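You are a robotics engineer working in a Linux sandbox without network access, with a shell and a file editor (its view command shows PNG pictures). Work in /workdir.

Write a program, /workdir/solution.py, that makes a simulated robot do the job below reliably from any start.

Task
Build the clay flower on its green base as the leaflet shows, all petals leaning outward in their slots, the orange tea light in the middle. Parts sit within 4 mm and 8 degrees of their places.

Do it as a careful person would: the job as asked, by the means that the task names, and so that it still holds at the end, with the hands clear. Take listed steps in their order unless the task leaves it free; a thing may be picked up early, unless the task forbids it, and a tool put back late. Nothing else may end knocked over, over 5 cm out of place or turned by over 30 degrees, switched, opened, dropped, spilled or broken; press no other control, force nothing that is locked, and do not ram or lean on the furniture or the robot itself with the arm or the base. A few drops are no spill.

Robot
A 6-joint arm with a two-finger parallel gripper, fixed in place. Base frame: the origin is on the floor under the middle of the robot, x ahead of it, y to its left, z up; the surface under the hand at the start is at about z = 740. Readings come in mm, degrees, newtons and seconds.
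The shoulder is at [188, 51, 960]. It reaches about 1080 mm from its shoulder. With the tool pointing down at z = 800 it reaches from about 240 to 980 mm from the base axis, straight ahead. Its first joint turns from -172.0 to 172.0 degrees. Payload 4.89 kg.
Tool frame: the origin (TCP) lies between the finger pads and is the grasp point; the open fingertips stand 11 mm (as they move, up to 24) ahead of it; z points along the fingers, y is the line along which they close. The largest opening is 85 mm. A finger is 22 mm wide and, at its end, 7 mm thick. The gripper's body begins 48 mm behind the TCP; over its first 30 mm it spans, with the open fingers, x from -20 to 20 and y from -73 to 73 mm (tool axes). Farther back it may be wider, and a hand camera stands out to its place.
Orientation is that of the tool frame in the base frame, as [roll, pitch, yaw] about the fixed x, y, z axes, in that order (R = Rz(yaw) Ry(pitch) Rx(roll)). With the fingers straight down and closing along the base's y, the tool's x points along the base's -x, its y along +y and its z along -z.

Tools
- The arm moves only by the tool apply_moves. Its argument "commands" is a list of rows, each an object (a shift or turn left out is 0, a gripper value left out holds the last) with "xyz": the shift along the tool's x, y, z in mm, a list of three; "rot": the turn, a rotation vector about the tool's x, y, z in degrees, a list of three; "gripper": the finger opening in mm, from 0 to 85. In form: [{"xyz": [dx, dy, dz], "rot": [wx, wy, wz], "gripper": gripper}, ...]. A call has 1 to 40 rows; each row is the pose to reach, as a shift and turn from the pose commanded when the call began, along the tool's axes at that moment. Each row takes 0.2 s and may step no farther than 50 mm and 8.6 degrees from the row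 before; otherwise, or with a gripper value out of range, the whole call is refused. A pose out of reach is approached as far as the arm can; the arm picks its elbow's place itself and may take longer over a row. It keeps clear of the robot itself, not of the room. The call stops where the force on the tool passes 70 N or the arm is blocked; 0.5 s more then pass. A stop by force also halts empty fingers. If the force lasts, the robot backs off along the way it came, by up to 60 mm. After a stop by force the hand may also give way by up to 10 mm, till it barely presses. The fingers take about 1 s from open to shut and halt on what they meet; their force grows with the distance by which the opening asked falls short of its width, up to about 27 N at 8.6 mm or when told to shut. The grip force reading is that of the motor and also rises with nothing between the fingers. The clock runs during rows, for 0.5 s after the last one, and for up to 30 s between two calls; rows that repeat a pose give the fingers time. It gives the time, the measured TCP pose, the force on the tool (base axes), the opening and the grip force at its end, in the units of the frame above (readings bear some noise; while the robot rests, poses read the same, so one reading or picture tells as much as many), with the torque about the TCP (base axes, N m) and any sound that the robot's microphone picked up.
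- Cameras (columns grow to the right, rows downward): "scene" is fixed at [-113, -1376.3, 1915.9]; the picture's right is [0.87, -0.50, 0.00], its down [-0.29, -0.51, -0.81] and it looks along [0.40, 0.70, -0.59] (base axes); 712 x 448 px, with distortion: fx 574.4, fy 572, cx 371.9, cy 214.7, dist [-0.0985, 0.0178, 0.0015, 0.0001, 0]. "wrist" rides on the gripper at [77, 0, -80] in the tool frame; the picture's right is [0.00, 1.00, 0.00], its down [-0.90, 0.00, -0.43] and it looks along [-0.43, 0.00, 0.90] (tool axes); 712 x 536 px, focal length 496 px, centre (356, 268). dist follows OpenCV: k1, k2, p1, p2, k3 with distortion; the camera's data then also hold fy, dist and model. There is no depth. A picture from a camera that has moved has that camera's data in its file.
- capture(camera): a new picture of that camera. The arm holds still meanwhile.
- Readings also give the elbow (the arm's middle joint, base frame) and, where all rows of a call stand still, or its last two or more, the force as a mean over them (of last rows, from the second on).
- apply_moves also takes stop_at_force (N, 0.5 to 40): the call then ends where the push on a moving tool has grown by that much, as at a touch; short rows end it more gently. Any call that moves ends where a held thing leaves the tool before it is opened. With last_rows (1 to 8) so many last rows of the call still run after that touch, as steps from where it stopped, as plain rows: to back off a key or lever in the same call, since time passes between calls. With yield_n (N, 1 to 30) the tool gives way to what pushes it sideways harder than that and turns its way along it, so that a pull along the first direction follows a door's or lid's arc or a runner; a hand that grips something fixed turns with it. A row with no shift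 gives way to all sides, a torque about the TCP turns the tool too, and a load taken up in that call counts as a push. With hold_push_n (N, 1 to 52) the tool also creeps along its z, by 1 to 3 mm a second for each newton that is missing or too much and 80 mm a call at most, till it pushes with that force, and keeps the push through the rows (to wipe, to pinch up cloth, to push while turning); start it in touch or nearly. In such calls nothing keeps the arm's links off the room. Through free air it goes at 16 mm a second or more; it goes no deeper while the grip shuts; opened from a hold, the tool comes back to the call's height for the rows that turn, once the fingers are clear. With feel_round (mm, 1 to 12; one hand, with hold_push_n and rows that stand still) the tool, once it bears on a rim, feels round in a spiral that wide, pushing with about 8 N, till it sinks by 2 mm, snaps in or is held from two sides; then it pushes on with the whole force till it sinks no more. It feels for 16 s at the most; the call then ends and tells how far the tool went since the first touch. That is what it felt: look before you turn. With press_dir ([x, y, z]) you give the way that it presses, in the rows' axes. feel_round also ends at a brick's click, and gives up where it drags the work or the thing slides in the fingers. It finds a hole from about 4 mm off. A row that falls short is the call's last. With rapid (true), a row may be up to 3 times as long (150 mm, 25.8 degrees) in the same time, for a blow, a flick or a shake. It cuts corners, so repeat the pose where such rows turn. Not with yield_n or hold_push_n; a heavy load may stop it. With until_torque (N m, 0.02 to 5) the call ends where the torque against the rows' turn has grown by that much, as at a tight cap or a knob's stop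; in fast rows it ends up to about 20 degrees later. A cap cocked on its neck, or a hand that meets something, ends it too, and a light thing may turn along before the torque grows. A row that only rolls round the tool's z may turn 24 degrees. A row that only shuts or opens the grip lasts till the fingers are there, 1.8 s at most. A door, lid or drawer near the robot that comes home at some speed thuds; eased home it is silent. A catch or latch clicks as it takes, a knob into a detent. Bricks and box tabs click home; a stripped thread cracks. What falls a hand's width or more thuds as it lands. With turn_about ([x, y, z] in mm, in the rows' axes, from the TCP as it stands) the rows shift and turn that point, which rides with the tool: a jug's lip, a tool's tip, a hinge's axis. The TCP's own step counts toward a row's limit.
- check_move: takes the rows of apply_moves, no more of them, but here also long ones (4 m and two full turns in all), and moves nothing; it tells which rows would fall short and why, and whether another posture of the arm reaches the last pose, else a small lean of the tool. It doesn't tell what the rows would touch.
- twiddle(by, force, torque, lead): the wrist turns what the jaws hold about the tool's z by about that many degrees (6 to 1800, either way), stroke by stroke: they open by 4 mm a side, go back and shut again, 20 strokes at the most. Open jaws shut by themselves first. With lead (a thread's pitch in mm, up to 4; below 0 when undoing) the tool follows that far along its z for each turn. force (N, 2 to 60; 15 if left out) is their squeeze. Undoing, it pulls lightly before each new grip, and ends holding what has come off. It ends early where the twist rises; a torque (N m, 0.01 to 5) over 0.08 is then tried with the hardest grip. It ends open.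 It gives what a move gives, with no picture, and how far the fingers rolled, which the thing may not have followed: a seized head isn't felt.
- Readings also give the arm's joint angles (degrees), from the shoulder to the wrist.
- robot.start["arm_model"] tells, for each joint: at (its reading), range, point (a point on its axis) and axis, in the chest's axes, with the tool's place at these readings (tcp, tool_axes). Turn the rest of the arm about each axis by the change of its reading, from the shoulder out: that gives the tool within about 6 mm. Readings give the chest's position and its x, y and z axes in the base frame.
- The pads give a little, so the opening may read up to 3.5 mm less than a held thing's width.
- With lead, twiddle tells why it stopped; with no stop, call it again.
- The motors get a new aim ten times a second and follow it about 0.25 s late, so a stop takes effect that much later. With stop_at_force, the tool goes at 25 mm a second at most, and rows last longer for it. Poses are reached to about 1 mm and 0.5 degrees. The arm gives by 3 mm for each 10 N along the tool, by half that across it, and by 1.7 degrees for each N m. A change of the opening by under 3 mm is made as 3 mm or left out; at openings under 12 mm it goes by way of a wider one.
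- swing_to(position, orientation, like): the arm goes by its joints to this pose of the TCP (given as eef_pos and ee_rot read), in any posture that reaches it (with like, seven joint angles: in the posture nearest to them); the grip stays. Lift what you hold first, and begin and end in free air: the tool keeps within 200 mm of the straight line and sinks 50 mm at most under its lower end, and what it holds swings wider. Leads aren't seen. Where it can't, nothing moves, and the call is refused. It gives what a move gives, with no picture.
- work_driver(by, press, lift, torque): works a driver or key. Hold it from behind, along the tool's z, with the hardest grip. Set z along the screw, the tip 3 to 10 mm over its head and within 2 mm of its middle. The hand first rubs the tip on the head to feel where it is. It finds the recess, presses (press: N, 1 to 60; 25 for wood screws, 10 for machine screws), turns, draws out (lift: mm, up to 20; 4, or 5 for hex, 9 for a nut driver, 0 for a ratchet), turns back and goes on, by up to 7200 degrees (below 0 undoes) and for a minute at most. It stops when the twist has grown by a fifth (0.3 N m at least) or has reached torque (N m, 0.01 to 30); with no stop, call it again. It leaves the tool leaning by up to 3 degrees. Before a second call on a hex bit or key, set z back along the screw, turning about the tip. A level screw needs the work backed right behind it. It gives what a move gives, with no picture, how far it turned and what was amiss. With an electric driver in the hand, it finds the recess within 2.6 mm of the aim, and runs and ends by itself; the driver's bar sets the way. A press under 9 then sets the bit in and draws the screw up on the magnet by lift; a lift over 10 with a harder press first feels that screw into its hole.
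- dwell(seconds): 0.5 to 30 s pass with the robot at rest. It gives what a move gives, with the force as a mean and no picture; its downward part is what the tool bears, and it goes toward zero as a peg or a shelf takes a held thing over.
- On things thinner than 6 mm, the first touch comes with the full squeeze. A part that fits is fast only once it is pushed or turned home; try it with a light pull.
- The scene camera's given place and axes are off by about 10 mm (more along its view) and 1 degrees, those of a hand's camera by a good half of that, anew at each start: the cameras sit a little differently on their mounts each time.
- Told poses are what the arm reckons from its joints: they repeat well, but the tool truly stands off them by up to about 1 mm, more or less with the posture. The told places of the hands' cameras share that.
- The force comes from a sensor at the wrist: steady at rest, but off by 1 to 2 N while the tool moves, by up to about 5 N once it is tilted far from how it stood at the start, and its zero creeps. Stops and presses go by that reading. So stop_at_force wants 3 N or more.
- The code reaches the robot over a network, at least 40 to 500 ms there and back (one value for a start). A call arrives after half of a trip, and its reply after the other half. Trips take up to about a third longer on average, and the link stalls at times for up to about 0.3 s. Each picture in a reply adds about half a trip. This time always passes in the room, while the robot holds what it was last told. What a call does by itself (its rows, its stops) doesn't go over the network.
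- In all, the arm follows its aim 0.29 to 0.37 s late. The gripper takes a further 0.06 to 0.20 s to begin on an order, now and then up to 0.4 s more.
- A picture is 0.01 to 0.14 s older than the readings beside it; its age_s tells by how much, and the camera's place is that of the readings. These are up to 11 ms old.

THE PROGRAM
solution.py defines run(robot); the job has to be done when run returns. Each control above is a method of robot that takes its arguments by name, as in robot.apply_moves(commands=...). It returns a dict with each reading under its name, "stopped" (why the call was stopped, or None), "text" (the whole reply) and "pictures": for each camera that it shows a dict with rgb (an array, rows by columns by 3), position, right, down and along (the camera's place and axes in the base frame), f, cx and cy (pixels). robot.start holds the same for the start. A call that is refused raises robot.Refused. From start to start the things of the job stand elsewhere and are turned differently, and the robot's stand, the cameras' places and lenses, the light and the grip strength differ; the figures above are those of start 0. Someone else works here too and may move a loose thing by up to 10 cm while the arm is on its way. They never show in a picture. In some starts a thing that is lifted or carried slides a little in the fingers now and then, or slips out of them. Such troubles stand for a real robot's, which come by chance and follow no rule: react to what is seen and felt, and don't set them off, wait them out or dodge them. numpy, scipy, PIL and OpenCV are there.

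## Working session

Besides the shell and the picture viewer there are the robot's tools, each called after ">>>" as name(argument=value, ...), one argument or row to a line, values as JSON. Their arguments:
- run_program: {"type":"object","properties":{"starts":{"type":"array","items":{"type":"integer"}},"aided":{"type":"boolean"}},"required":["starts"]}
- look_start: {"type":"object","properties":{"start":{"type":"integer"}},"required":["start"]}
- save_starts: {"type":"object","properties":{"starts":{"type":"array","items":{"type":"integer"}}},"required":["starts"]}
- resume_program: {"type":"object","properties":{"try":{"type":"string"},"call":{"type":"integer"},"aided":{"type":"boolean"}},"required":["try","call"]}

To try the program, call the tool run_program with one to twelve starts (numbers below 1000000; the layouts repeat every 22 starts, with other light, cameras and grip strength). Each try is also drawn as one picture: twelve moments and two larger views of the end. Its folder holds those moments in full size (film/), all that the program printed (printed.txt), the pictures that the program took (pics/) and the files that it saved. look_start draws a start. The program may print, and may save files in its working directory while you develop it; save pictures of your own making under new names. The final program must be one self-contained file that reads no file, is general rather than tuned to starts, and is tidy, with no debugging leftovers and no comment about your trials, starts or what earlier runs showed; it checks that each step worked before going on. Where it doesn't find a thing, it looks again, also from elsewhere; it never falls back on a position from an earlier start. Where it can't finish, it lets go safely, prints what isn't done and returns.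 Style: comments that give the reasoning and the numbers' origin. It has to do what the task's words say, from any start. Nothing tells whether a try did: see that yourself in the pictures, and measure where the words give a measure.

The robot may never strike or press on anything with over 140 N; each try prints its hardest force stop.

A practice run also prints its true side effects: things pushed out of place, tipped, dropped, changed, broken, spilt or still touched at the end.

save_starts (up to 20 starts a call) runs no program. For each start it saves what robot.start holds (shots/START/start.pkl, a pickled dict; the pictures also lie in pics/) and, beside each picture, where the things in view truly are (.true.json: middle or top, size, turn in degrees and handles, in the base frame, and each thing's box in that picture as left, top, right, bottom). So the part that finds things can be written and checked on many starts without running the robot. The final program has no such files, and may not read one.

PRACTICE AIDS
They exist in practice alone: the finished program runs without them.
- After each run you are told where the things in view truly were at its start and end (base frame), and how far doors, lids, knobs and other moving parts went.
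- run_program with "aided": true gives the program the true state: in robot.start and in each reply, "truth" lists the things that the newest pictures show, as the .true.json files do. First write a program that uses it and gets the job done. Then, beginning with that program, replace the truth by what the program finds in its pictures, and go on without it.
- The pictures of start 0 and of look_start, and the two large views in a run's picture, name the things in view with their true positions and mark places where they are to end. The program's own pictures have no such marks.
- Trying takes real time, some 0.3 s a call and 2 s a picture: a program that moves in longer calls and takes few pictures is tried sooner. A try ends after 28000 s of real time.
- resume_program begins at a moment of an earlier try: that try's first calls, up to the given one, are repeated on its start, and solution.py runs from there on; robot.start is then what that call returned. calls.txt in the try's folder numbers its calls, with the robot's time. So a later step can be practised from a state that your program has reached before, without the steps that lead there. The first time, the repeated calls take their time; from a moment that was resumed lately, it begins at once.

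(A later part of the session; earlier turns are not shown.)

```bash
cd /workdir && wc -l src/*.py && ls dev runs | head -100 && cat src/a_head.py src/b_arm.py src/c_shapes.py
```

```text
   91 src/a_head.py
   74 src/b_arm.py
  171 src/c_shapes.py
  401 src/d_sight.py
  271 src/e_world.py
  130 src/f_space.py
  174 src/g_plan.py
  125 src/h_hand.py
  142 src/i_scout.py
  231 src/j_job.py
 1810 total
dev:
calib_tex.py
col.py
common.py
e1.py
e2.py
e3.py
e4.py
e5.py
e6.py
e7.py
fitpetal.py
geo.py
lib0.py
main.py
mk.sh
mkresume.py
moved.py
note.py
orth.py
p0.py
p1.py
p2.py
pics.py
q1.py
q10.py
q2.py
q3.py
q4.py
q5.py
q6.py
q7.py
q8.py
q9.py
r1.py
r2.py
r3.py
r4.py
r5.py
r6.py
rep.py
rounds.py
rp.py
t1.py
t2.py
t3.py
t4.py
t5.py
t6.py
t7.py
t8.py
t9.py
trace.py

runs:
002_start1
004_start0
005_start0
006_start4
007_start0
007_start10
007_start12
007_start13
007_start16
007_start19
007_start21
007_start3
007_start7
008_start0
009_start2
009_start5
010_start8
011_start8
012_start20
013_start8
014_start0
015_start0
016_start0
016_start1
016_start2
017_start3
018_start3
018_start4
018_start5
018_start6
019_start13
019_start16
019_start19
019_start7
"""Builds the clay flower in the leaflet's order: ring, candle seat, tea light, small petals,
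large petals.

Things are found by fitting their outlines to the wrist camera's pictures. Lengths are in mm,
angles in degrees, and a pose is a 4 x 4 matrix in the robot's base frame.
"""
import collections
import copy
import functools
import itertools

import cv2
import numpy as np
from scipy.ndimage import map_coordinates
from scipy.spatial import ConvexHull
from scipy.spatial.transform import Rotation

TABLE = 740.0  # height of the table top, from the robot's description
UP = np.array([0.0, 0.0, 1.0])


# ---------------------------------------------------------------- poses

def pose(rotation=None, position=(0, 0, 0)):
    result = np.eye(4)
    if rotation is not None:
        result[:3, :3] = rotation
    result[:3, 3] = position
    return result


def shift(x=0.0, y=0.0, z=0.0):
    return pose(None, (x, y, z))


def turn(axis, degrees):
    """A turn about "x", "y" or "z"."""
    c, s = np.cos(np.radians(degrees)), np.sin(np.radians(degrees))
    i, j = {"x": (1, 2), "y": (2, 0), "z": (0, 1)}[axis]
    result = np.eye(4)
    result[i, i], result[i, j], result[j, i], result[j, j] = c, -s, s, c
    return result


def invert(frame):
    return pose(frame[:3, :3].T, -frame[:3, :3].T @ frame[:3, 3])


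def place(frame, points):
    return np.asarray(points) @ frame[:3, :3].T + frame[:3, 3]


def to_step(frame):
    """A pose as six numbers: its shift and its rotation vector."""
    return np.r_[frame[:3, 3], np.degrees(cv2.Rodrigues(frame[:3, :3])[0].ravel())]


def from_step(step):
    return pose(cv2.Rodrigues(np.radians(step[3:]))[0], step[:3])


def apart(a, b):
    """The distance and the angle between two poses."""
    step = to_step(invert(a) @ b)
    return np.linalg.norm(step[:3]), np.linalg.norm(step[3:])


def between(a, b, share):
    return a @ from_step(to_step(invert(a) @ b) * share)


def unit(vector):
    return vector / np.linalg.norm(vector, axis=-1, keepdims=True)


def bearing(vector):
    return np.degrees(np.arctan2(vector[1], vector[0]))


def heading(degrees):
    return turn("z", degrees)[:3, 0]


def wrap(angle, period=360.0):
    return (angle + period / 2) % period - period / 2


def angle_between(a, b):
    return np.degrees(np.arccos(np.clip(unit(a) @ unit(b), -1, 1)))


# ---------------------------------------------------------------- the arm

# Link sizes and joint ranges as in robot.start["arm_model"]; its third joint is fixed, and is
# left out here.
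SHOULDER = np.array([60.0, 0.0, 960.0])
UPPER_ARM, FOREARM, WRIST_ASIDE, WRIST_AHEAD, HAND = 425.0, 392.2, 134.0, 100.0, 242.0
# The elbow keeps off both ends of its range, since stretched it is slow to follow and folded it
# brings the wrist against the robot's own body. The fifth joint keeps off its singular ends.
# The first two keep the upper arm off the robot's mast, as found with check_move.
JOINT_LOW = np.array([-92.0, -14.0, 8.0, -60.0, 20.0, -174.3])
JOINT_HIGH = np.array([115.0, 105.0, 152.0, 265.0, 160.0, 174.3])
DOWN = turn("y", 180)  # fingers down, the camera on the side of -x
CAMERA = shift(77, 0, -80) @ turn("y", -25.5) @ turn("z", 90)  # in the tool frame
WIDE = 85  # the largest opening


def arm_frames(q):
    """The frames of the elbow, the first wrist joint, the wrist's middle and the tool."""
    elbow = shift(*SHOULDER) @ turn("z", q[0]) @ turn("y", q[1]) @ shift(z=UPPER_ARM)
    first = elbow @ turn("y", q[2]) @ shift(z=FOREARM) @ turn("y", -q[3])
    middle = first @ shift(WRIST_AHEAD, WRIST_ASIDE) @ turn("x", 90 - q[4])
    return elbow, first, middle, middle @ shift(z=-HAND) @ turn("z", -q[5]) @ DOWN


def joints_for(tool, slack=0.0):
    """The joint angles for a tool pose in the posture that the arm starts in, or None."""
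    wrist = tool[:3, 3] - HAND * tool[:3, 2] - SHOULDER
    radius = np.hypot(wrist[0], wrist[1])
    if radius < 2 * WRIST_ASIDE:
        return None
    swing = bearing(wrist) - np.degrees(np.arcsin(WRIST_ASIDE / radius))
    rest = turn("z", -swing) @ tool @ DOWN
    pitch = np.arctan2(rest[0, 2], rest[2, 2])
    ahead = np.sqrt(radius ** 2 - WRIST_ASIDE ** 2) - WRIST_AHEAD * np.cos(pitch)
    above = wrist[2] + WRIST_AHEAD * np.sin(pitch)
    cosine = (ahead ** 2 + above ** 2 - UPPER_ARM ** 2 - FOREARM ** 2) / (2 * UPPER_ARM * FOREARM)
    if abs(cosine) > 1:
        return None
    bend = np.arccos(cosine)
    lean = np.arctan2(ahead, above) - np.arctan2(FOREARM * np.sin(bend),
                                                 UPPER_ARM + FOREARM * cosine)
    q = np.r_[swing, np.degrees([lean, bend, lean + bend - pitch,
                                 np.arccos(np.clip(-rest[1, 2], -1, 1)),
                                 -np.arctan2(rest[1, 0], rest[1, 1])])]
    margins = np.r_[q - JOINT_LOW, JOINT_HIGH - q, q[1] - (q[0] - 110) / 3]
    return q if margins.min() >= -slack else None


def tool_pose(position, azimuth, tilt=0.0):
    """Fingers down, then swung by tilt toward the azimuth, with the camera behind them."""
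    return shift(*position) @ turn("z", azimuth) @ turn("y", -tilt) @ DOWN


def view_pose(target, distance, azimuth, slant):
    """The tool pose from which the camera sees a target, slanted from upright toward azimuth.

    The target is put 7 degrees off the picture's middle, away from the fingers.
    """
    camera = tool_pose(target, azimuth, slant) @ turn("z", 90) @ shift(z=-distance)
    return camera @ turn("x", -7) @ invert(CAMERA)


def outward(position):
    """The azimuth from the arm's first joint to a place."""
    return bearing(np.asarray(position)[:2] - SHOULDER[:2])


def line(a, b, step=45.0, swivel=8.0):
    """Rows from pose a to pose b; a row may step 50 mm and 8.6 degrees at most."""
    distance, angle = apart(a, b)
    count = max(1, int(np.ceil(max(distance / step, angle / swivel))))
    return [between(a, b, k / count) for k in range(1, count + 1)]




# ---------------------------------------------------------------- shapes
# All sizes of things were measured in close pictures from the wrist camera. A thing's frame
# has its origin in the middle of its underside, as it sits in the finished flower.

def block(xs, ys, zs):
    return np.array(list(itertools.product(xs, ys, zs)), float)


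def disc(*levels, lobes=0.0):
    """A round body from (radius, height) pairs, with five lobes if asked, one of them at +y."""
    angle = np.radians(np.arange(0, 360, 6))
    way = np.c_[-np.sin(angle), np.cos(angle), 0 * angle]
    return np.vstack([way * (radius + lobes * np.cos(5 * angle))[:, None] + height * UP
                      for radius, height in levels])


def skin(pieces, spacing):
    """Points all over the faces of convex pieces."""
    points = []
    for piece in pieces:
        for a, b, c in piece[ConvexHull(piece, qhull_options="QJ").simplices]:
            count = int(np.linalg.norm([a - b, b - c, c - a], axis=1).max() / spacing) + 2
            i, j = np.tril_indices(count)
            points.append(a + (np.outer(i, b - a) + np.outer(j, c - b)) / (count - 1))
    points = np.vstack(points)
    return points[np.unique(np.round(points / spacing * 1.5), axis=0, return_index=True)[1]]


def slot_frames(radius, height):
    return [turn("z", 72 * k) @ shift(0, radius, height) for k in range(5)]


def slot_edges(slots):
    """Points on the upper and lower edges of the slots' chamfers, and their ways outward."""
    points, ways = [], []
    for slot in slots:
        for half_x, half_y, depth in (9.85, 5.85, 0.0), (8.35, 4.35, -1.5):
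            for side in -1, 1:
                edge = [(x, side * half_y, depth) for x in np.linspace(-7, 7, 7)]
                edge += [(side * half_x, y, depth) for y in np.linspace(-3, 3, 4)]
                points.append(place(slot, edge))
                ways += [side * slot[:3, 1]] * 7 + [side * slot[:3, 0]] * 4
    return (np.vstack(points), np.array(ways)) if slots else None


# Two opposite points of a part, how far the fingertips may reach down past them, and a toll:
# 0 for a grip that is true enough to build with, more for one that only serves to move the part.
Pinch = collections.namedtuple("Pinch", "one other bite toll")


def diameters(radius, height, bite, toll=0.0):
    return [Pinch(height * UP - radius * heading(angle), height * UP + radius * heading(angle),
                  bite, toll) for angle in range(0, 180, 15)]


class Shape:
    """A kind of thing, as a union of convex pieces."""

    def __init__(self, name, pieces, count=1, period=360, rest=np.eye(4), marks=None,
                 coloured=None, spacing=2.5):
        self.name, self.count = name, count
        self.period = period  # the least turn about z that leaves it the same; 0 if round
        self.pieces = coloured or pieces  # what shows in the thing's colour
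        self.corners = np.vstack(pieces)
        self.body, self.spacing = pieces, spacing
        self.middle = (self.corners.min(0) + self.corners.max(0)) / 2
        if period < 360:
            self.middle[:2] = 0
        self.size = 2 * np.linalg.norm(self.corners - self.middle, axis=1).max()
        self.marks = marks  # edges within the outline
        self.rest = rest  # how it lies on a bare table
        self.attitudes = [rest]  # how it is looked for
        self.pinches = []  # how it can be taken

    def skin(self):
        return skin(self.body, self.spacing)

    def on_table(self, attitude, position=(0, 0), gap=0.0):
        """The pose with this attitude, the middle over position, that touches the table."""
        attitude = pose(attitude[:3, :3])
        middle, lowest = place(attitude, self.middle), place(attitude, self.corners)[:, 2].min()
        return shift(position[0] - middle[0], position[1] - middle[1],
                     TABLE + gap - lowest) @ attitude


def petal(name, blade, lying):
    """A 16 x 8 mm tab along z, and a blade that curves out toward +y.

    Each row of blade is a cut across it: y and z of its middle, its half width, how far its
    edges are cupped inward, and its thickness.
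    """
    blade = np.array(blade)
    along = unit(np.gradient(blade[:, :2], axis=0))
    halves = []
    for (y, z, half, cup, thick), (out, up) in zip(blade, along):
        x = np.array([0, half / 2, half - thick / 2, half - thick / 7, half])
        depth = thick / 2 * np.array([1, 1, 1, 0.7, 0])
        x, depth = np.r_[x, x[:-1]], np.r_[depth, -depth[:-1]]
        depth -= cup * (x / half) ** 2
        halves.append(np.c_[x, y + depth * up, z - depth * out])
    pieces = [np.vstack([block((-6.2, 6.2), (-2.2, 2.2), (0,)),
                         block((-8, 8), (-4, 4), (1.8, 17))])]
    pieces += [np.vstack(pair) * (side, 1, 1) for pair in zip(halves, halves[1:])
               for side in (-1, 1)]
    shape = Shape(name, pieces, count=5, rest=turn("x", -lying), spacing=2.0)
    # It may also lie rolled over, or with either end up on something.
    shape.attitudes = [turn("x", raised) @ turn("y", rolled) @ shape.rest
                       for raised in (0, 20, -20) for rolled in range(0, 360, 30)]
    rim = np.array([half[4] for half in halves])
    # At the outer end of the blade's widest stretch, the fingers keep clear of its neighbours.
    widest, mirror = (rim[6] + rim[7]) / 2, np.array([-1, 1, 1])
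    pairs = [(widest * mirror, widest, 0.0),  # across the blade, which leaves the tab free
             ((-8, 0, 9), (8, 0, 9), 0.5), ((0, -4, 9), (0, 4, 9), 0.7),  # the tab, both ways
             ((0, 0, 0), rim[-1] * (0, 1, 1), 1.0)]  # from end to end
    for side in 1, mirror:  # aslant, and by the faces of the blade
        pairs += [(rim[4] * mirror * side, rim[8] * side, 1.0),
                  (mirror * side * (7, 0, 1), rim[9] * side, 1.2),
                  (halves[5][1] * side, halves[5][6] * side, 1.2)]
    shape.pinches = [Pinch(np.array(a), np.array(b), 10, toll) for a, b, toll in pairs]
    return shape


BASE = Shape("base", [disc((79, 0), (80, 2), (80, 19), (78, 21), lobes=2),
                      disc((11, 21), (11, 33))], period=72, marks=slot_edges(slot_frames(59, 21)))
RING = Shape("ring", [disc((44.5, 0), (45.5, 1), (45.5, 14), (44.5, 15)),
                      disc((17.7, 15), (17.7, 31))], period=72, marks=slot_edges(slot_frames(34, 15)))
SEAT = Shape("candle seat", [disc((9, 0), (10, 1), (10, 10)),
                             disc((22.5, 10), (23.5, 11), (23.5, 21), (22.7, 22))], period=0)
LIGHT = Shape("tea light", [disc((19, 0), (19, 15))], period=0,
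              coloured=[disc((18.4, 14.2), (18.4, 14.6))])
for round_part in SEAT, LIGHT:  # either may come to lie tipped if it slips from the fingers
    round_part.attitudes = [turn("x", tipped) for tipped in (0, 20, 40, 65)]
SEAT.attitudes += [turn("x", 90), turn("x", 180)]
# The bites keep the fingertips 1.5 mm or more over the ring's disc and the seat's rim.
RING.pinches = diameters(17.7, 27, 10)
SEAT.pinches = diameters(23.5, 20, 9) + diameters(10, 3, 10, toll=0.5)
LIGHT.pinches = diameters(19, 14, 6) + diameters(19, 4, 8, toll=0.5)
SMALL = petal("small petal", lying=72, blade=[
    (-0.2, 16.1, 8.0, 0.4, 5.5), (0.2, 20.1, 9.0, 0.7, 5.4), (1.0, 24.6, 11.3, 1.2, 5.2),
    (2.4, 30.0, 14.8, 2.1, 4.9), (4.1, 35.7, 17.7, 2.8, 4.7), (6.3, 41.4, 18.1, 2.5, 4.4),
    (8.8, 46.8, 18.1, 2.2, 4.2), (11.7, 51.5, 18.0, 2.1, 3.9), (14.7, 55.0, 16.8, 1.9, 3.8),
    (17.4, 57.2, 14.1, 1.6, 3.6), (19.6, 58.5, 10.8, 1.0, 3.5), (21.4, 59.3, 5.0, 0.3, 3.4)])
LARGE = petal("large petal", lying=51.5, blade=[
    (-0.9, 12.8, 8.4, 0.4, 5.7), (0.9, 17.2, 9.2, 0.5, 5.4), (3.8, 21.8, 15.4, 1.7, 5.0),
    (8.0, 26.9, 22.9, 4.1, 4.6), (13.0, 32.1, 26.2, 5.1, 4.2), (18.2, 37.1, 26.1, 4.5, 3.7),
    (23.5, 42.0, 26.2, 3.9, 3.3), (28.7, 46.1, 25.5, 3.2, 3.0), (33.3, 49.0, 22.4, 2.2, 2.7),
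    (37.1, 50.7, 18.1, 1.4, 2.5), (40.0, 51.4, 13.2, 0.8, 2.3), (42.4, 51.7, 6.2, 0.2, 2.2)])
BOARD = Shape("drying board", [block((-127.5, 127.5), (-68.5, 68.5), (0, 20))], count=2,
              period=180, spacing=3.5)
# An A3 sheet that stands on its long edge and leans back toward +y.
LEAFLET = Shape("leaflet", [block((-210, 210), (0, 1), (0, 297))], rest=turn("x", -27), spacing=8)
PARTS = RING, SEAT, LIGHT, SMALL, LARGE  # in the leaflet's order


def fingertip(opening):
    """How far the fingertips stand ahead of the TCP; they swing on links 57 mm long."""
    return 24 - 57 + np.sqrt(57 ** 2 - (opening / 2 - 6.2) ** 2)


def finger_pieces(opening):
    """The two fingers in the tool frame: each a pad, a thicker root, a knuckle and links."""
    half, tip = opening / 2, fingertip(opening)
    finger = [block((-11, 11), (half, half + 7.5), (tip - 38, tip)),
              np.vstack([block((-8, 8), (half + 7, half + 9), (tip - 38, tip - 10)),
                         block((-8, 8), (half + 14.5,), (tip - 38, tip - 20))]),
              block((-14, 14), (half + 2, half + 31), (tip - 58, tip - 38)),
              block((-20, 20), (half / 2, 60 + half * 0.31), (-60, tip - 54))]
    return [piece * (1, side, 1) for piece in finger for side in (-1, 1)]
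```

```bash
cd /workdir && cat src/d_sight.py
```

```text
# ---------------------------------------------------------------- pictures

def colours(rgb):
    """log(R/G), log(B/G) and log(G); the added 6 counts calm the grain in shadows."""
    logs = np.log(cv2.GaussianBlur(rgb.astype(np.float32), (0, 0), 0.8) + 6)
    return logs[..., 0] - logs[..., 1], logs[..., 2] - logs[..., 1], logs[..., 1]


def sample(image, pixels, beyond=0.0):
    return map_coordinates(image, np.moveaxis(pixels, -1, 0)[::-1], order=1, cval=beyond,
                           output=np.float32)


def grown(mask, radius):
    size = 2 * int(radius) + 1
    kernel = cv2.getStructuringElement(cv2.MORPH_ELLIPSE, (size, size))
    return cv2.dilate(mask.astype(np.uint8), kernel) > 0


def solid(mask):
    """A mask without its holes, such as the drawings on a sheet of paper."""
    mask = cv2.morphologyEx(mask.view(np.uint8), cv2.MORPH_CLOSE, np.ones((5, 5)))
    contours, _ = cv2.findContours(mask, cv2.RETR_EXTERNAL, cv2.CHAIN_APPROX_SIMPLE)
    return cv2.drawContours(mask, contours, -1, 1, cv2.FILLED) > 0


def fill(mask, polygon):
    polygon = np.round(np.clip(polygon, -2e4, 2e4) * 16).astype(np.int32)
    cv2.fillConvexPoly(mask, cv2.convexHull(polygon), 1, shift=4)


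def camera_pose(picture):
    return pose(np.transpose([picture[k] for k in ("right", "down", "along")]), picture["position"])


class Pinhole:
    """A camera at a pose whose axes are the picture's right, its down and the line of sight."""

    def __init__(self, frame, focal, centre, size):
        self.frame, self.focal, self.centre, self.size = frame, focal, np.array(centre), size

    def project(self, points):
        local = (points - self.frame[:3, 3]) @ self.frame[:3, :3]
        return local[..., :2] / np.maximum(local[..., 2:], 1.0) * self.focal + self.centre

    def meet(self, pixel, height):
        """Where the ray through a pixel meets a level."""
        ray = self.frame[:3, :3] @ np.r_[(np.array(pixel) - self.centre) / self.focal, 1]
        return self.frame[:3, 3] + ray * (height - self.frame[2, 3]) / min(ray[2], -1e-3)

    def scale(self, point):
        """Pixels per mm at a point."""
        return self.focal / max((point - self.frame[:3, 3]) @ self.frame[:3, 2], 1.0)

    def cover(self, pieces, frame):
        """The pixels that convex pieces cover."""
        mask = np.zeros(self.size, np.uint8)
        for piece in pieces:
            fill(mask, self.project(place(frame, piece)))
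        return mask > 0

    def outline(self, shape, frame, spacing=3.0):
        """Points of a thing that lie on its outline, and the outline's normals there."""
        pieces = [place(frame, piece) for piece in shape.pieces]
        flats = [self.project(piece) for piece in pieces]
        low = np.clip(np.vstack(flats).min(0) - 2, 0, self.size[::-1])
        high = np.clip(np.vstack(flats).max(0) + 2, 0, self.size[::-1])
        # Drawn three times as fine, to tell the true outline from seams between the pieces.
        mask = np.zeros(((high - low)[::-1] * 3 + 1).astype(int), np.uint8)
        starts, ends = [], []
        for piece, flat in zip(pieces, flats):
            hull = cv2.convexHull(flat.astype(np.float32), returnPoints=False)[:, 0]
            fill(mask, (flat[hull] - low) * 3)
            starts.append(piece[hull])
            ends.append(piece[np.r_[hull[1:], hull[0]]])
        starts, ends = np.vstack(starts), np.vstack(ends)
        sides = self.project(ends) - self.project(starts)
        lengths = np.minimum(np.linalg.norm(sides, axis=1), 2000) + 1e-6
        reached = np.cumsum(lengths)
        marks = np.arange(0, reached[-1], spacing)
        side = np.searchsorted(reached, marks)
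        share = (reached[side] - marks) / lengths[side]
        points = ends[side] + (starts - ends)[side] * share[:, None]
        normals = unit(sides[side] @ [[0, -1], [1, 0]] + 1e-9)
        outer = sample(mask, (self.project(points) + 0.6 * normals - low) * 3, beyond=1) < 0.5
        return points[outer], normals[outer]


class Eye:
    """What is learnt about the wrist camera: its mount's error and the table's colour."""

    def __init__(self):
        self.error = np.eye(4)
        self.tints = []


class View(Pinhole):
    """A picture from the wrist camera."""

    def __init__(self, picture, tool, opening, eye):
        self.rgb, self.tool, self.opening, self.eye = picture["rgb"], tool, opening, eye
        self.told = camera_pose(picture)
        super().__init__(self.told @ eye.error, picture["f"], (picture["cx"], picture["cy"]),
                         self.rgb.shape[:2])
        self.channels = cv2.split(cv2.GaussianBlur(self.rgb.astype(np.float32), (0, 0), 0.6))
        self.masks = {}
        self.aim()

    def aim(self):
        """Applies the mount's error, as far as it is known."""
        self.frame = self.told @ self.eye.error
        self.clear = ~grown(self.cover(finger_pieces(self.opening), self.tool), 5)

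    def tint(self):
        """The commonest colour, which is the table's in a view from high up."""
        return [np.median(plane[self.clear]) for plane in colours(self.rgb)[:2]]

    def mask(self, kind):
        """The pixels that have the colour of a kind of thing, or of the "table".

        Colours are taken relative to the table's, so that shade, exposure and the camera's
        colour cast drop out. The bounds lie between the spreads measured for the kinds.
        """
        if not self.masks:
            red, blue, bright = colours(self.rgb)
            tint = np.median(self.eye.tints, axis=0).astype(np.float32)
            red, blue = red - tint[0], blue - tint[1]
            strength = np.hypot(red, blue)
            # White clay is only 0.09 bluer and 0.37 brighter than the table, whose own sheen
            # varies nearly as much, so it is compared with the table close by.
            plain = (strength < 0.075) & (bright > np.median(bright) - 0.9) & self.clear
            bluer, brighter = (plane - self.surround(plane, plain) for plane in (blue, bright))
            pale = (abs(red) < 0.13) & (blue > -0.05) & (blue < 0.45)
            deep_green = red < 0.2 * blue - 0.22
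            self.masks.update({
                BASE: deep_green,
                RING: ~deep_green & (red < -0.08) & (blue < -0.06),
                SEAT: (red > 0.06) & (red < 0.2 - 0.12 * blue) & (blue < -0.4),
                LIGHT: (red > 0.35) & (blue < -0.36),
                SMALL: pale & (bluer + 0.2 * brighter > 0.07),
                LARGE: (red > 0.2) & (blue > 0.1),
                BOARD: (red > 0.11) & (red < 0.42) & (blue < -0.1) & (blue > -0.7),
                LEAFLET: solid(pale & (cv2.blur(blue, (5, 5)) > 0.055) & (brighter > -0.7)),
                "table": (strength < 0.12) & (abs(brighter + 0.05) < 0.25)})
        return self.masks[kind]

    @staticmethod
    def surround(plane, chosen):
        """A smooth mean of the chosen pixels round each pixel."""
        weight = chosen[::8, ::8] + np.float32(1e-6)
        mean = (cv2.GaussianBlur(plane[::8, ::8] * weight, (0, 0), 7)
                / cv2.GaussianBlur(weight, (0, 0), 7))
        return cv2.resize(mean, plane.shape[::-1])

    def without(self, things):
        """The same view, blind to what these things cover."""
        view = copy.copy(self)
        view.masks, view.clear = self.masks, self.clear.copy()
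        for thing in things:
            view.clear &= ~grown(self.cover(thing.shape.pieces, thing.frame), 5)
        return view

    def sees(self, points):
        return sample(self.clear.view(np.uint8), self.project(points)) > 0.5

    def edges(self, pixels, normals, reach, kind=None):
        """How far out along the normals the nearest clear edges lie, and how clear they are.

        With a kind, an edge is where its colour ends; without, any change of colour is one.
        """
        steps = np.arange(-reach - 2, reach + 2.1, 0.5)
        beside = np.array([-1.2, 0, 1.2])[:, None, None, None] * (normals[:, None, ::-1] * (1, -1))
        spots = pixels[:, None] + normals[:, None] * steps[:, None] + beside
        if kind:
            profile = sample(self.mask(kind).view(np.uint8), spots).mean(0)
            change = profile[:, :-8] + profile[:, 2:-6] - profile[:, 6:-2] - profile[:, 8:]
            change /= 2
        else:
            profile = np.array([sample(plane, spots).mean(0) for plane in self.channels])
            change = np.linalg.norm(profile[..., 3:-5] - profile[..., 5:-3], axis=0)
            change /= 0.12 * profile.mean(axis=(0, 2))[:, None] + 4  # 1 is a plain edge
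        steps = steps[4:-4]
        peak = (change[:, 1:-1] >= change[:, :-2]) & (change[:, 1:-1] >= change[:, 2:])
        worth = peak * np.sqrt(np.maximum(change[:, 1:-1], 0)) * (1.5 - abs(steps[1:-1]) / reach)
        rows, best = np.arange(len(pixels)), worth.argmax(1) + 1
        before, top, after = (change[rows, best + k] for k in (-1, 0, 1))
        bend = np.minimum(before - 2 * top + after, -1e-6)
        return (steps[best] + np.clip((before - after) / bend / 4, -0.25, 0.25),
                np.clip(top, 0, 1) * peak[rows, best - 1])


# ---------------------------------------------------------------- fitting shapes to pictures

# How far a fit may stray from its first guess: shifts along and turns about x, y and z.
ON_TABLE = np.array([30, 30, 0.02, 0.02, 0.02, 20])
ANYHOW = np.array([30, 30, 4, 15, 15, 20])
SHIFTED = np.array([2, 2, 0.02, 0.02, 0.02, 0.02])
SEATED = np.array([1, 1, 1, 2, 1, 1])  # the play of a part in its place
IN_HAND = np.array([3, 0.3, 3, 1.5, 5, 1.5])  # the pads leave a part free only in their plane
# The reach of each round's search for edges in pixels, and whether it goes by the colour mask.
WIDELY = [(45, True), (25, True), (12, True)]
ROUGH = [(12, True), (8, True), (5, True), (3, True)]
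FINE = [(2.5, False), (2, False), (2, False)]
EDGES = [(9, False), (6, False), (4, False)] + FINE


def visible_edges(shape, frame, view, with_marks):
    points, normals = view.outline(shape, frame)
    if with_marks and shape.marks:
        marks, ways = place(frame, shape.marks[0]), shape.marks[1] @ frame[:3, :3].T
        along = view.project(marks + np.cross(ways, frame[:3, 2])) - view.project(marks)
        points = np.vstack([points, marks])
        normals = np.vstack([normals, unit(along @ [[0, -1], [1, 0]] + 1e-9)])
    seen = view.sees(points)
    return points[seen], normals[seen]


def refine(shape, frame, views, slack, rounds, axes=np.eye(3), calibrate=False):
    """Moves a thing till its edges lie on those in the views (Gauss-Newton, robust weights).

    slack is given in axes. With calibrate, the error of the camera's mount is fitted too.
    """
    pivot = pose(axes, place(frame, shape.middle))
    first, moved = invert(pivot) @ frame, np.zeros(12)
    eye = views[0].eye
    mount = eye.error
    # The mount is said to be off by some 5 mm (more along the view) and half a degree.
    slack = np.r_[slack, (5, 5, 15, 0.7, 0.7, 0.7) if calibrate else np.full(6, 1e-6)]
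    for reach, by_colour in rounds:
        slopes, gaps, weights = [np.zeros((0, 12))], [[]], [[]]
        for view in views:
            points, normals = visible_edges(shape, frame, view, not by_colour)
            if len(points) == 0:
                continue
            gap, clarity = view.edges(view.project(points), normals, reach,
                                      shape if by_colour else None)
            local = place(invert(view.frame), points)
            pull = np.c_[normals, -(normals * local[:, :2]).sum(1) / local[:, 2]]
            pull *= view.focal / local[:, 2:]
            push = pull @ view.frame[:3, :3].T
            lever = np.cross(points - place(frame, shape.middle), push)
            slopes.append(np.c_[push @ axes, np.radians(lever @ axes),
                                -pull, -np.radians(np.cross(local, pull))])
            gaps.append(gap)
            weights.append(clarity)
        slopes, gaps, weights = np.vstack(slopes), np.concatenate(gaps), np.concatenate(weights)
        step = np.zeros(12)
        for width in reach, reach / 2, reach / 3, reach / 3:
            # Neighbouring edge points err alike, so each counts for a fifth.
            weight = weights / (1 + ((gaps - slopes @ step) / width) ** 2) ** 2 / 5
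            step = np.linalg.solve((slopes.T * weight) @ slopes + np.diag(slack ** -2.0),
                                   (slopes.T * weight) @ gaps - moved / slack ** 2)
        moved += step
        frame = pivot @ from_step(moved[:6]) @ first
        if calibrate:
            eye.error = mount @ from_step(moved[6:])
            for view in views:
                view.aim()
    return frame


def match(shape, frame, views, by_colour=True):
    """How well a pose agrees with the views, from 0 to 1.

    It is the share of the outline that lies on edges. By colour, the thing's colour must also
    fill the outline and not run on beyond it.
    """
    hits, filled = [], []
    for view in views:
        points, normals = visible_edges(shape, frame, view, not by_colour)
        if len(points) > 10:
            # The told place of the camera errs by about 1 mm, differently in each posture.
            pixels, play = view.project(points), min(1.5 * view.scale(points[0]), 4)
            gap, clarity = view.edges(pixels, normals, round(play) + 1)
            pull = normals.T * clarity
            pixels += np.linalg.solve(pull @ normals + np.eye(2), pull @ gap)
            gap, clarity = view.edges(pixels, normals, 3)
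            hit = np.minimum(2 * clarity, 1) / (1 + (gap / 1.5) ** 2)
            if by_colour:
                hit *= 1 - sample(view.mask(shape).view(np.uint8), pixels + 3 * normals)
                filled.append(view.mask(shape)[view.cover(shape.pieces, frame) & view.clear])
            hits.append(hit)
    if not hits:
        return 0.0
    return np.concatenate(hits).mean() * (np.concatenate(filled).mean() ** 0.5 if filled else 1)


@functools.cache
def probes(shape):
    """For each attitude and turn: the pose, and points just within and just outside the thing."""
    above = Pinhole(shift(z=TABLE + 1e4) @ DOWN, 1e6 / shape.size, (100, 100), (200, 200))
    poses, within, outside = [], [], []
    for attitude in shape.attitudes:
        frame = shape.on_table(attitude)
        points, normals = above.outline(shape, frame, spacing=1)
        chosen = np.linspace(0, len(points) - 1, 36).astype(int)
        ways = np.c_[normals[chosen], np.zeros(36)] @ DOWN[:3, :3] * shape.size / 25
        core = place(frame, shape.skin[np.linspace(0, len(shape.skin) - 1, 12).astype(int)])
        period = shape.period if attitude is shape.attitudes[0] else 360
        for angle in range(0, max(period, 1), 4 if shape.size > 200 else 12):
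            poses.append(turn("z", angle) @ frame)
            within.append(place(turn("z", angle), np.vstack([points[chosen] - ways, core])))
            outside.append(place(turn("z", angle), points[chosen] + 1.3 * ways))
    return np.array(poses), np.array(within), np.array(outside)


def guesses(shape, views, spot, level):
    """Scored poses near a spot at which the thing's colour fills its outline and ends there.

    Each view votes on a grid of places, +1 where it shows the colour and -1 where it doesn't.
    """
    poses, within, outside = probes(shape)
    cell = shape.size / 32
    counts = 69, 69, int((max(within[..., 2].max(), outside[..., 2].max()) - TABLE) / cell) + 2
    corner = np.array([spot[0] - 34 * cell, spot[1] - 34 * cell, TABLE + level])
    grid = np.moveaxis(np.indices(counts), 0, -1) * cell + corner
    votes = sum(sample(np.int8(view.clear) * (2 * np.int8(view.mask(shape)) - 1),
                       view.project(grid)) for view in views).ravel() / len(views)
    strides = np.array([counts[1] * counts[2], counts[2], 1])
    shifts = block(range(-12, 13, 2), range(-12, 13, 2), (0,))
    offsets = ((shifts + (34, 34, 0)) @ strides).astype(int)
    scores = 0
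    for points, sign in (within, 0.5), (outside, -0.5):
        cells = np.round((points - TABLE * UP) / cell).astype(int) @ strides
        scores += sign * np.array([votes[row + offsets[:, None]].mean(1) for row in cells])
    return [(row.max(), shift(*spot[:2], level) @ shift(*shifts[row.argmax()] * cell) @ frame)
            for row, frame in zip(scores, poses)]


def turned_to_slots(shape, frame, views):
    """Turns a round thing till its slots lie on the sharpest changes of brightness."""
    slopes = [np.hypot(*np.gradient(view.channels[1])) * view.clear for view in views]
    return max((frame @ turn("z", angle) for angle in np.arange(-36, 36, 1.0)),
               key=lambda turned: sum(
                   np.sqrt(sample(slope, view.project(place(turned, shape.marks[0])))).sum()
                   for slope, view in zip(slopes, views)))


def fit_slotted(shape, frame, views):
    """Fits a round thing closely; gives the match and the pose.

    One edge of a slot's chamfer is easily taken for the other, so it is tried at several turns.
    """
    frame = refine(shape, frame, views, ON_TABLE, EDGES)
    fits = [refine(shape, frame @ turn("z", angle), views, ON_TABLE, FINE)
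            for angle in (0, -1.5, 1.5, -3, 3)]
    return max(((match(shape, fit, views, False), fit) for fit in fits), key=lambda fit: fit[0])


def settle(shape, frame, views):
    """Fits a loose thing from a guess; gives the match and the pose.

    Most things lie plainly on the table, so any other pose has to match clearly better.
    """
    fits = []
    if len(shape.attitudes) > 1:
        frame = refine(shape, frame, views, ANYHOW, ROUGH + FINE)
        afloat = abs(place(frame, shape.corners)[:, 2].min() - TABLE) > 4
        fits.append((match(shape, frame, views) - 0.04 - 0.05 * afloat, frame))
    if angle_between(frame[2, :3], shape.rest[2, :3]) < 15:
        level = turn("z", bearing(frame[:3, 0])) @ shape.rest
        frame = shape.on_table(level, place(frame, shape.middle))
        frame = refine(shape, frame, views, ON_TABLE, ROUGH)
        if shape.marks:
            frame = turned_to_slots(shape, frame, views)
        frame = refine(shape, frame, views, ON_TABLE, FINE)
        fits.append((match(shape, frame, views), frame))
    return max(fits, key=lambda fit: fit[0])


def locate(shape, views, spot):
    """Fits a thing of unknown pose near a spot; gives the match and the pose."""
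    scored = guesses(shape, views, spot, 0)
    plain = [guess for guess in scored if np.allclose(guess[1][2, :3], shape.rest[2, :3])]
    tried = [max(plain, key=lambda guess: guess[0])[1]]
    if len(shape.attitudes) > 1:
        scored += guesses(shape, views, spot, 20)  # on top of a board or of the base
        scored.sort(key=lambda guess: -guess[0])
        for score, frame in scored[:150]:
            unlike = [apart(frame, other)[1] if shape.period
                      else angle_between(frame[:3, 2], other[:3, 2]) for other in tried]
            if len(tried) < 6 and score > 0.3 and min(unlike) > 25:
                tried.append(frame)
    return max((settle(shape, frame, views) for frame in tried), key=lambda fit: fit[0])


def fit_in_hand(shape, held, view):
    """The match and the pose in the tool frame of a part that may have slid in the fingers."""
    pinch, fits = view.tool @ shift(z=fingertip(view.opening) - 8), []
    slides = itertools.product((0, -5, 5), (0, -5, 5), (0, -10, 10, -20, 20))
    for x, z, angle in sorted(slides, key=np.linalg.norm):
        frame = pinch @ shift(x, 0, z) @ turn("y", angle) @ invert(pinch) @ view.tool @ held
        frame = refine(shape, frame, [view], IN_HAND, EDGES, view.tool[:3, :3])
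        # Held up, white clay is in its own shade and loses its colour.
        score = match(shape, frame, [view], shape is not SMALL)
        fits.append((score - 0.004 * np.linalg.norm([x, z, angle]), invert(view.tool) @ frame))
        if fits[0][0] > 0.75:
            break
    return max(fits, key=lambda fit: fit[0])
```

```bash
cd /workdir && cat src/e_world.py
```

```text
# ---------------------------------------------------------------- what is known of the table

# A right fit matches with 0.65 to 0.9. Below that, a patch may still be a part that lies in
# shade, and is kept for a closer look.
SURE, POSSIBLE = 0.66, 0.3
IN_PLACE = 0.6  # in the flower, a part matches with 0.75 or more, and an empty place with 0.5


class Thing:
    def __init__(self, shape, frame, score=1.0):
        self.shape, self.frame, self.score = shape, frame, score
        self.seat = None  # once built in: its pose on the base

    @property
    def middle(self):
        return place(self.frame, self.shape.middle)

    def shown_by(self, views, share=0.6):
        """The views that show this share of a thing, or a quarter as much of a base or board."""
        points = place(self.frame, self.shape.skin[::40])
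        share /= 4 if self.shape in (BASE, BOARD) else 1
        return [view for view in views if view.sees(points).mean() > share]


def seated(shape, seat):
    """A part's pose once it is let go: a petal leans out by the 5 degrees that its slot allows."""
    return seat @ shift(z=6) @ turn("x", -5) @ shift(z=-6) if shape in (SMALL, LARGE) else seat


class World:
    def __init__(self):
        self.things = []
        self.clutter = []  # for each unknown thing, points on its top
        # Half planes a x + b y + c < 0: where the table is known to be, and where the wrist may go.
        self.tabletop = self.fence = np.zeros((0, 3))

    @property
    def base(self):
        return self.every(BASE)[0]

    @property
    def flower(self):
        """The parts that are built onto the base."""
        return [thing for thing in self.things if thing.seat is not None]

    def every(self, shape):
        return [thing for thing in self.things if thing.shape is shape]

    def loose(self, shape):
        return [thing for thing in self.every(shape) if thing.seat is None]

    def built(self, shape):
        return [thing for thing in self.every(shape) if thing.seat is not None]

    def lacking(self):
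        """The kinds of which the flower still lacks a part, in the leaflet's order."""
        return [shape for shape in PARTS if len(self.built(shape)) < shape.count]

    def move(self, thing, frame):
        """Sets a thing's pose; the base takes along what is built onto it."""
        thing.frame = frame
        if thing.shape is BASE:
            for part in self.flower:
                part.frame = frame @ part.seat

    def build_in(self, shape, seat):
        part = Thing(shape, seated(shape, seat))
        part.seat = invert(self.base.frame) @ part.frame
        self.things.append(part)

    def explained(self, view, things):
        """The pixels that these things cover, as far as they are sure."""
        mask = np.zeros(view.size, bool)
        for thing in things:
            ahead = place(invert(view.frame), place(thing.frame, thing.shape.corners))[:, 2] > 0
            if thing.score > SURE and ahead.all():
                mask |= view.cover(thing.shape.pieces, thing.frame)
        return mask

    def update(self, views, kinds):
        """Fits the loose things in view anew, forgets parts that are gone, adds new ones."""
        for view in views:  # the leaflet's drawings have the parts' colours
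            view.clear &= ~grown(self.explained(view, self.every(LEAFLET)), 4)
        for shape in kinds:
            for thing in self.loose(shape):
                if not thing.shown_by(views, 0.9):
                    continue
                score, frame = settle(shape, thing.frame, thing.shown_by(views))
                if score > SURE:
                    thing.score = score
                    self.move(thing, frame)
                elif shape in PARTS:
                    self.things.remove(thing)
            self.discover(shape, views)

    def discover(self, shape, views):
        """Fits a shape to each patch of its colour that no known thing accounts for."""
        tried = []
        for spot in self.patches(shape, views, self.every(shape)):
            known = [place(thing.frame, shape.skin) for thing in self.every(shape)
                     if thing.score > SURE]
            if any(np.linalg.norm(points - spot, axis=-1).min() < 12 for points in known + tried):
                continue
            tried.append(spot)
            showing = Thing(shape, shape.on_table(shape.rest, spot)).shown_by(views)
            score, frame = locate(shape, showing, spot) if showing else (0, None)
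            if score > (POSSIBLE if shape in PARTS else 0.5):
                new = Thing(shape, frame, score if shape in PARTS else 1.0)
                if not new.shown_by(views, 0.9):  # a piece of an outline fits too many things
                    new.score = min(score, 0.5)
                self.add(new)

    def patches(self, shape, views, hidden):
        """The middles of patches of a shape's colour beside some things, the fattest first."""
        width = np.ptp(shape.corners[:, 0 if shape.period == 360 else 1])
        circle = disc((shape.size * 0.7, 0))
        spots = []
        for view in views:
            mask = view.mask(shape) & view.clear & ~self.explained(view, hidden)
            mask = cv2.morphologyEx(mask.view(np.uint8), cv2.MORPH_CLOSE, np.ones((3, 3)))
            depth = cv2.distanceTransform(np.pad(mask, 1), cv2.DIST_L2, 5)[1:-1, 1:-1]
            ground = view.mask("table") | view.mask(BOARD) | view.mask(BASE) | view.mask(RING)
            for _ in range(8):
                _, peak, _, pixel = cv2.minMaxLoc(depth)
                cv2.circle(depth, pixel, int(peak * 1.8) + 1, 0, -1)
                spot = view.meet(pixel, TABLE + 12)
                fatness = 2 * peak / view.scale(spot) / width
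                around = sample(ground.view(np.uint8), view.project(spot + circle), beyond=0.3)
                # A petal on its side shows a sixth of its width; the arm reaches 1100 mm.
                if (0.16 < fatness < 1.5 and around.mean() > 0.35
                        and np.linalg.norm((spot - SHOULDER)[:2]) < 1130):
                    spots.append((fatness, spot))
        return [spot for _, spot in sorted(spots, key=lambda pair: -pair[0])]

    def add(self, new):
        kin = sorted(self.every(new.shape), key=lambda old: np.linalg.norm(old.middle - new.middle))
        same = kin and np.linalg.norm(kin[0].middle - new.middle) < new.shape.size / 4
        # Parts are forgotten where they are missed; a base or board too many has been moved.
        if same or (new.shape not in PARTS and len(kin) == new.shape.count):
            if kin[0].seat is None and new.score >= kin[0].score or new.shape not in PARTS:
                kin[0].score = new.score
                self.move(kin[0], new.frame)
        else:
            self.things.append(new)
        if new.score > SURE:
            self.clutter = [points for points in self.clutter
                            if np.linalg.norm((points.mean(0) - new.middle)[:2]) > 30]

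    def find_leaflet(self, views, base):
        """Of the sheets in view, the flower's own leaflet is the one near the base."""
        sheets = []
        for view in views:
            paper = (view.mask(LEAFLET) & view.clear).view(np.uint8)
            _, _, boxes, middles = cv2.connectedComponentsWithStats(paper)
            for box, middle in zip(boxes[1:], middles[1:]):
                spot = view.meet(middle, TABLE + 100)
                if box[cv2.CC_STAT_AREA] > 5000 and np.linalg.norm(spot - base) < 650:
                    score, frame = locate(LEAFLET, views, spot)
                    # A single edge, such as the table's, would fit a sheet that is hardly in view.
                    if score > POSSIBLE and Thing(LEAFLET, frame).shown_by(views, 0.6):
                        sheets.append((score - np.linalg.norm(frame[:3, 3] - base) / 1000, frame))
        if sheets:
            self.add(Thing(LEAFLET, max(sheets, key=lambda sheet: sheet[0])[1]))

    def find_clutter(self, views, others):
        """Bounds other things, such as pots, by how high their outlines let them rise."""
        patches, filled = [], []
        for view in views + others:
            odd = ~view.mask("table") & ~grown(self.explained(view, self.things), 12) & view.clear
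            odd = grown(~grown(~odd, 3), 8)  # without specks and lines, and joined up
            mask = np.zeros(view.size, np.uint8)
            for contour in cv2.findContours(odd.view(np.uint8), cv2.RETR_EXTERNAL,
                                            cv2.CHAIN_APPROX_SIMPLE)[0]:
                pixels = contour[:, 0]
                # What runs out of the picture is floor or wall; what is small is shadow.
                whole = pixels.min() > 0 and np.all(pixels.max(0) + 1 < view.size[::-1])
                if whole and cv2.contourArea(contour) > 1500:
                    fill(mask, pixels)
                    patches += [[view.meet(pixel, TABLE) for pixel in pixels]] * (view in views)
            filled.append(mask | ~view.mask("table") | ~view.clear)
        for corners in patches:
            low, high = np.min(corners, axis=0), np.max(corners, axis=0)
            xs, ys = (np.arange(low[k], min(high[k], low[k] + 300), 4) for k in (0, 1))
            columns = block(xs, ys, TABLE + np.arange(5, 150, 10)).reshape(-1, 15, 3)
            solid = np.all([sample(mask, view.project(columns), beyond=1) > 0.5
                            for mask, view in zip(filled, views + others)], axis=0)
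            heights = 10 * np.cumprod(solid, axis=1).sum(1)
            if heights.max() > 20:
                self.clutter.append((columns[:, 0] + np.outer(heights, UP))[heights > 0])

    def mark_out(self):
        """Fences the room, whose walls don't show well, by the things that stand in it.

        Walls stood 220 mm or more from the things of the job and from the leaflet's foot, and
        the wrist is 60 mm in radius. So it may go 140 mm beyond them.
        """
        points = np.vstack([place(thing.frame, thing.shape.corners) for thing in self.things
                            if thing.score > SURE])
        points = points[points[:, 2] < TABLE + 40, :2]
        hull = ConvexHull(points)
        self.tabletop = hull.equations
        points = np.vstack([points[hull.vertices], disc((300, 0))[::5, :2]])
        self.fence = ConvexHull((points[:, None] + disc((140, 0))[::5, :2]).reshape(-1, 2)).equations
        for leaflet in self.every(LEAFLET):  # it stands along the back wall
            back = heading(bearing(leaflet.frame[:3, 0]) + 90)[:2]
            self.fence = np.vstack([self.fence, np.r_[back, -back @ leaflet.frame[:2, 3] - 140]])

    def seats(self, shape):
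        """The poses in which the next part of a kind may sit in the flower."""
        base = self.base.frame
        if shape is RING:  # keyed to the peg, with its slots between the base's
            return [base @ shift(z=21) @ turn("z", angle) for angle in range(36, 360, 72)]
        if shape in (SEAT, LIGHT):
            height = 42 if shape is SEAT else 57.5
            return [base @ shift(z=height) @ turn("z", angle) for angle in range(0, 360, 30)]
        slots = ([self.built(RING)[0].frame @ slot for slot in slot_frames(34, 0)] if shape is SMALL
                 else [base @ slot for slot in slot_frames(59, 7)])
        return [slot for slot in slots
                if all(apart(slot, petal.frame)[0] > 15 for petal in self.built(shape))]

    def whole(self):
        """The base and all that is built on it, as one shape in the base's frame."""
        pieces = [place(part.seat, piece) for part in self.flower for piece in part.shape.pieces]
        slots = [invert(self.base.frame) @ seat @ shift(z=14) for seat in self.seats(LARGE)]
        return Shape("flower", BASE.pieces + pieces, period=72, marks=slot_edges(slots))

    def flower_guesses(self, whole, views):
        """Where the flower was, and then where green patches say that it may be now."""
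        old = self.base.frame
        yield old
        for spot in self.patches(BASE, views, [])[:4]:
            found = locate(BASE, views, spot)[1]
            # Of the turns that look alike, the least is the likeliest.
            yield max((found @ turn("z", angle) for angle in range(0, 360, 4)), key=lambda turned:
                      match(whole, turned, views, False) - apart(turned, old)[1] / 4000)

    def fit_flower(self, views):
        """Fits the flower and the ring in it anew; tells whether the views show them."""
        whole = self.whole()
        for guess in self.flower_guesses(whole, views):
            score, frame = fit_slotted(whole, guess, views)
            NOTE("base", to_step(invert(self.base.frame) @ frame)[[0, 1, 5]], "%.2f" % score)
            if score > 0.55:  # 0.3 by chance, 0.7 and more if right
                break
        else:
            return False
        if self.built(RING) and self.seats(SMALL):  # the ring has play on its peg
            ring, *others = self.flower
            others = [Thing(part.shape, frame @ part.seat) for part in others]
            score, fitted = fit_slotted(RING, frame @ ring.seat,
                                        [view.without(others) for view in views])
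            NOTE("ring", to_step(invert(frame) @ fitted)[[0, 1, 5]], "%.2f" % score)
            if score > 0.7:
                ring.seat = invert(frame) @ fitted
        # A fit errs by up to 1 mm, so the surer first measure stands while they agree.
        self.move(self.base, frame if max(apart(frame, self.base.frame)) > 1.2 else self.base.frame)
        return True

    def evidence(self, shape, frame, views):
        """How well the views bear out a part within 4 mm and 8 degrees of a pose in the flower."""
        middle = place(frame, shape.middle)
        others = [other for other in self.flower if apart(other.frame, frame)[0] > 5]
        views = [view.without([other for other in others
                               if view.scale(other.middle) > view.scale(middle)])
                 for view in views]
        fitted = refine(shape, frame, views, SEATED, EDGES[1:], frame[:3, :3])
        off = np.linalg.norm(place(fitted, shape.middle) - middle), apart(fitted, frame)[1]
        self.debug = off
        return match(shape, fitted, views, shape is not SMALL) * (off[0] < 4 and off[1] < 8)
```

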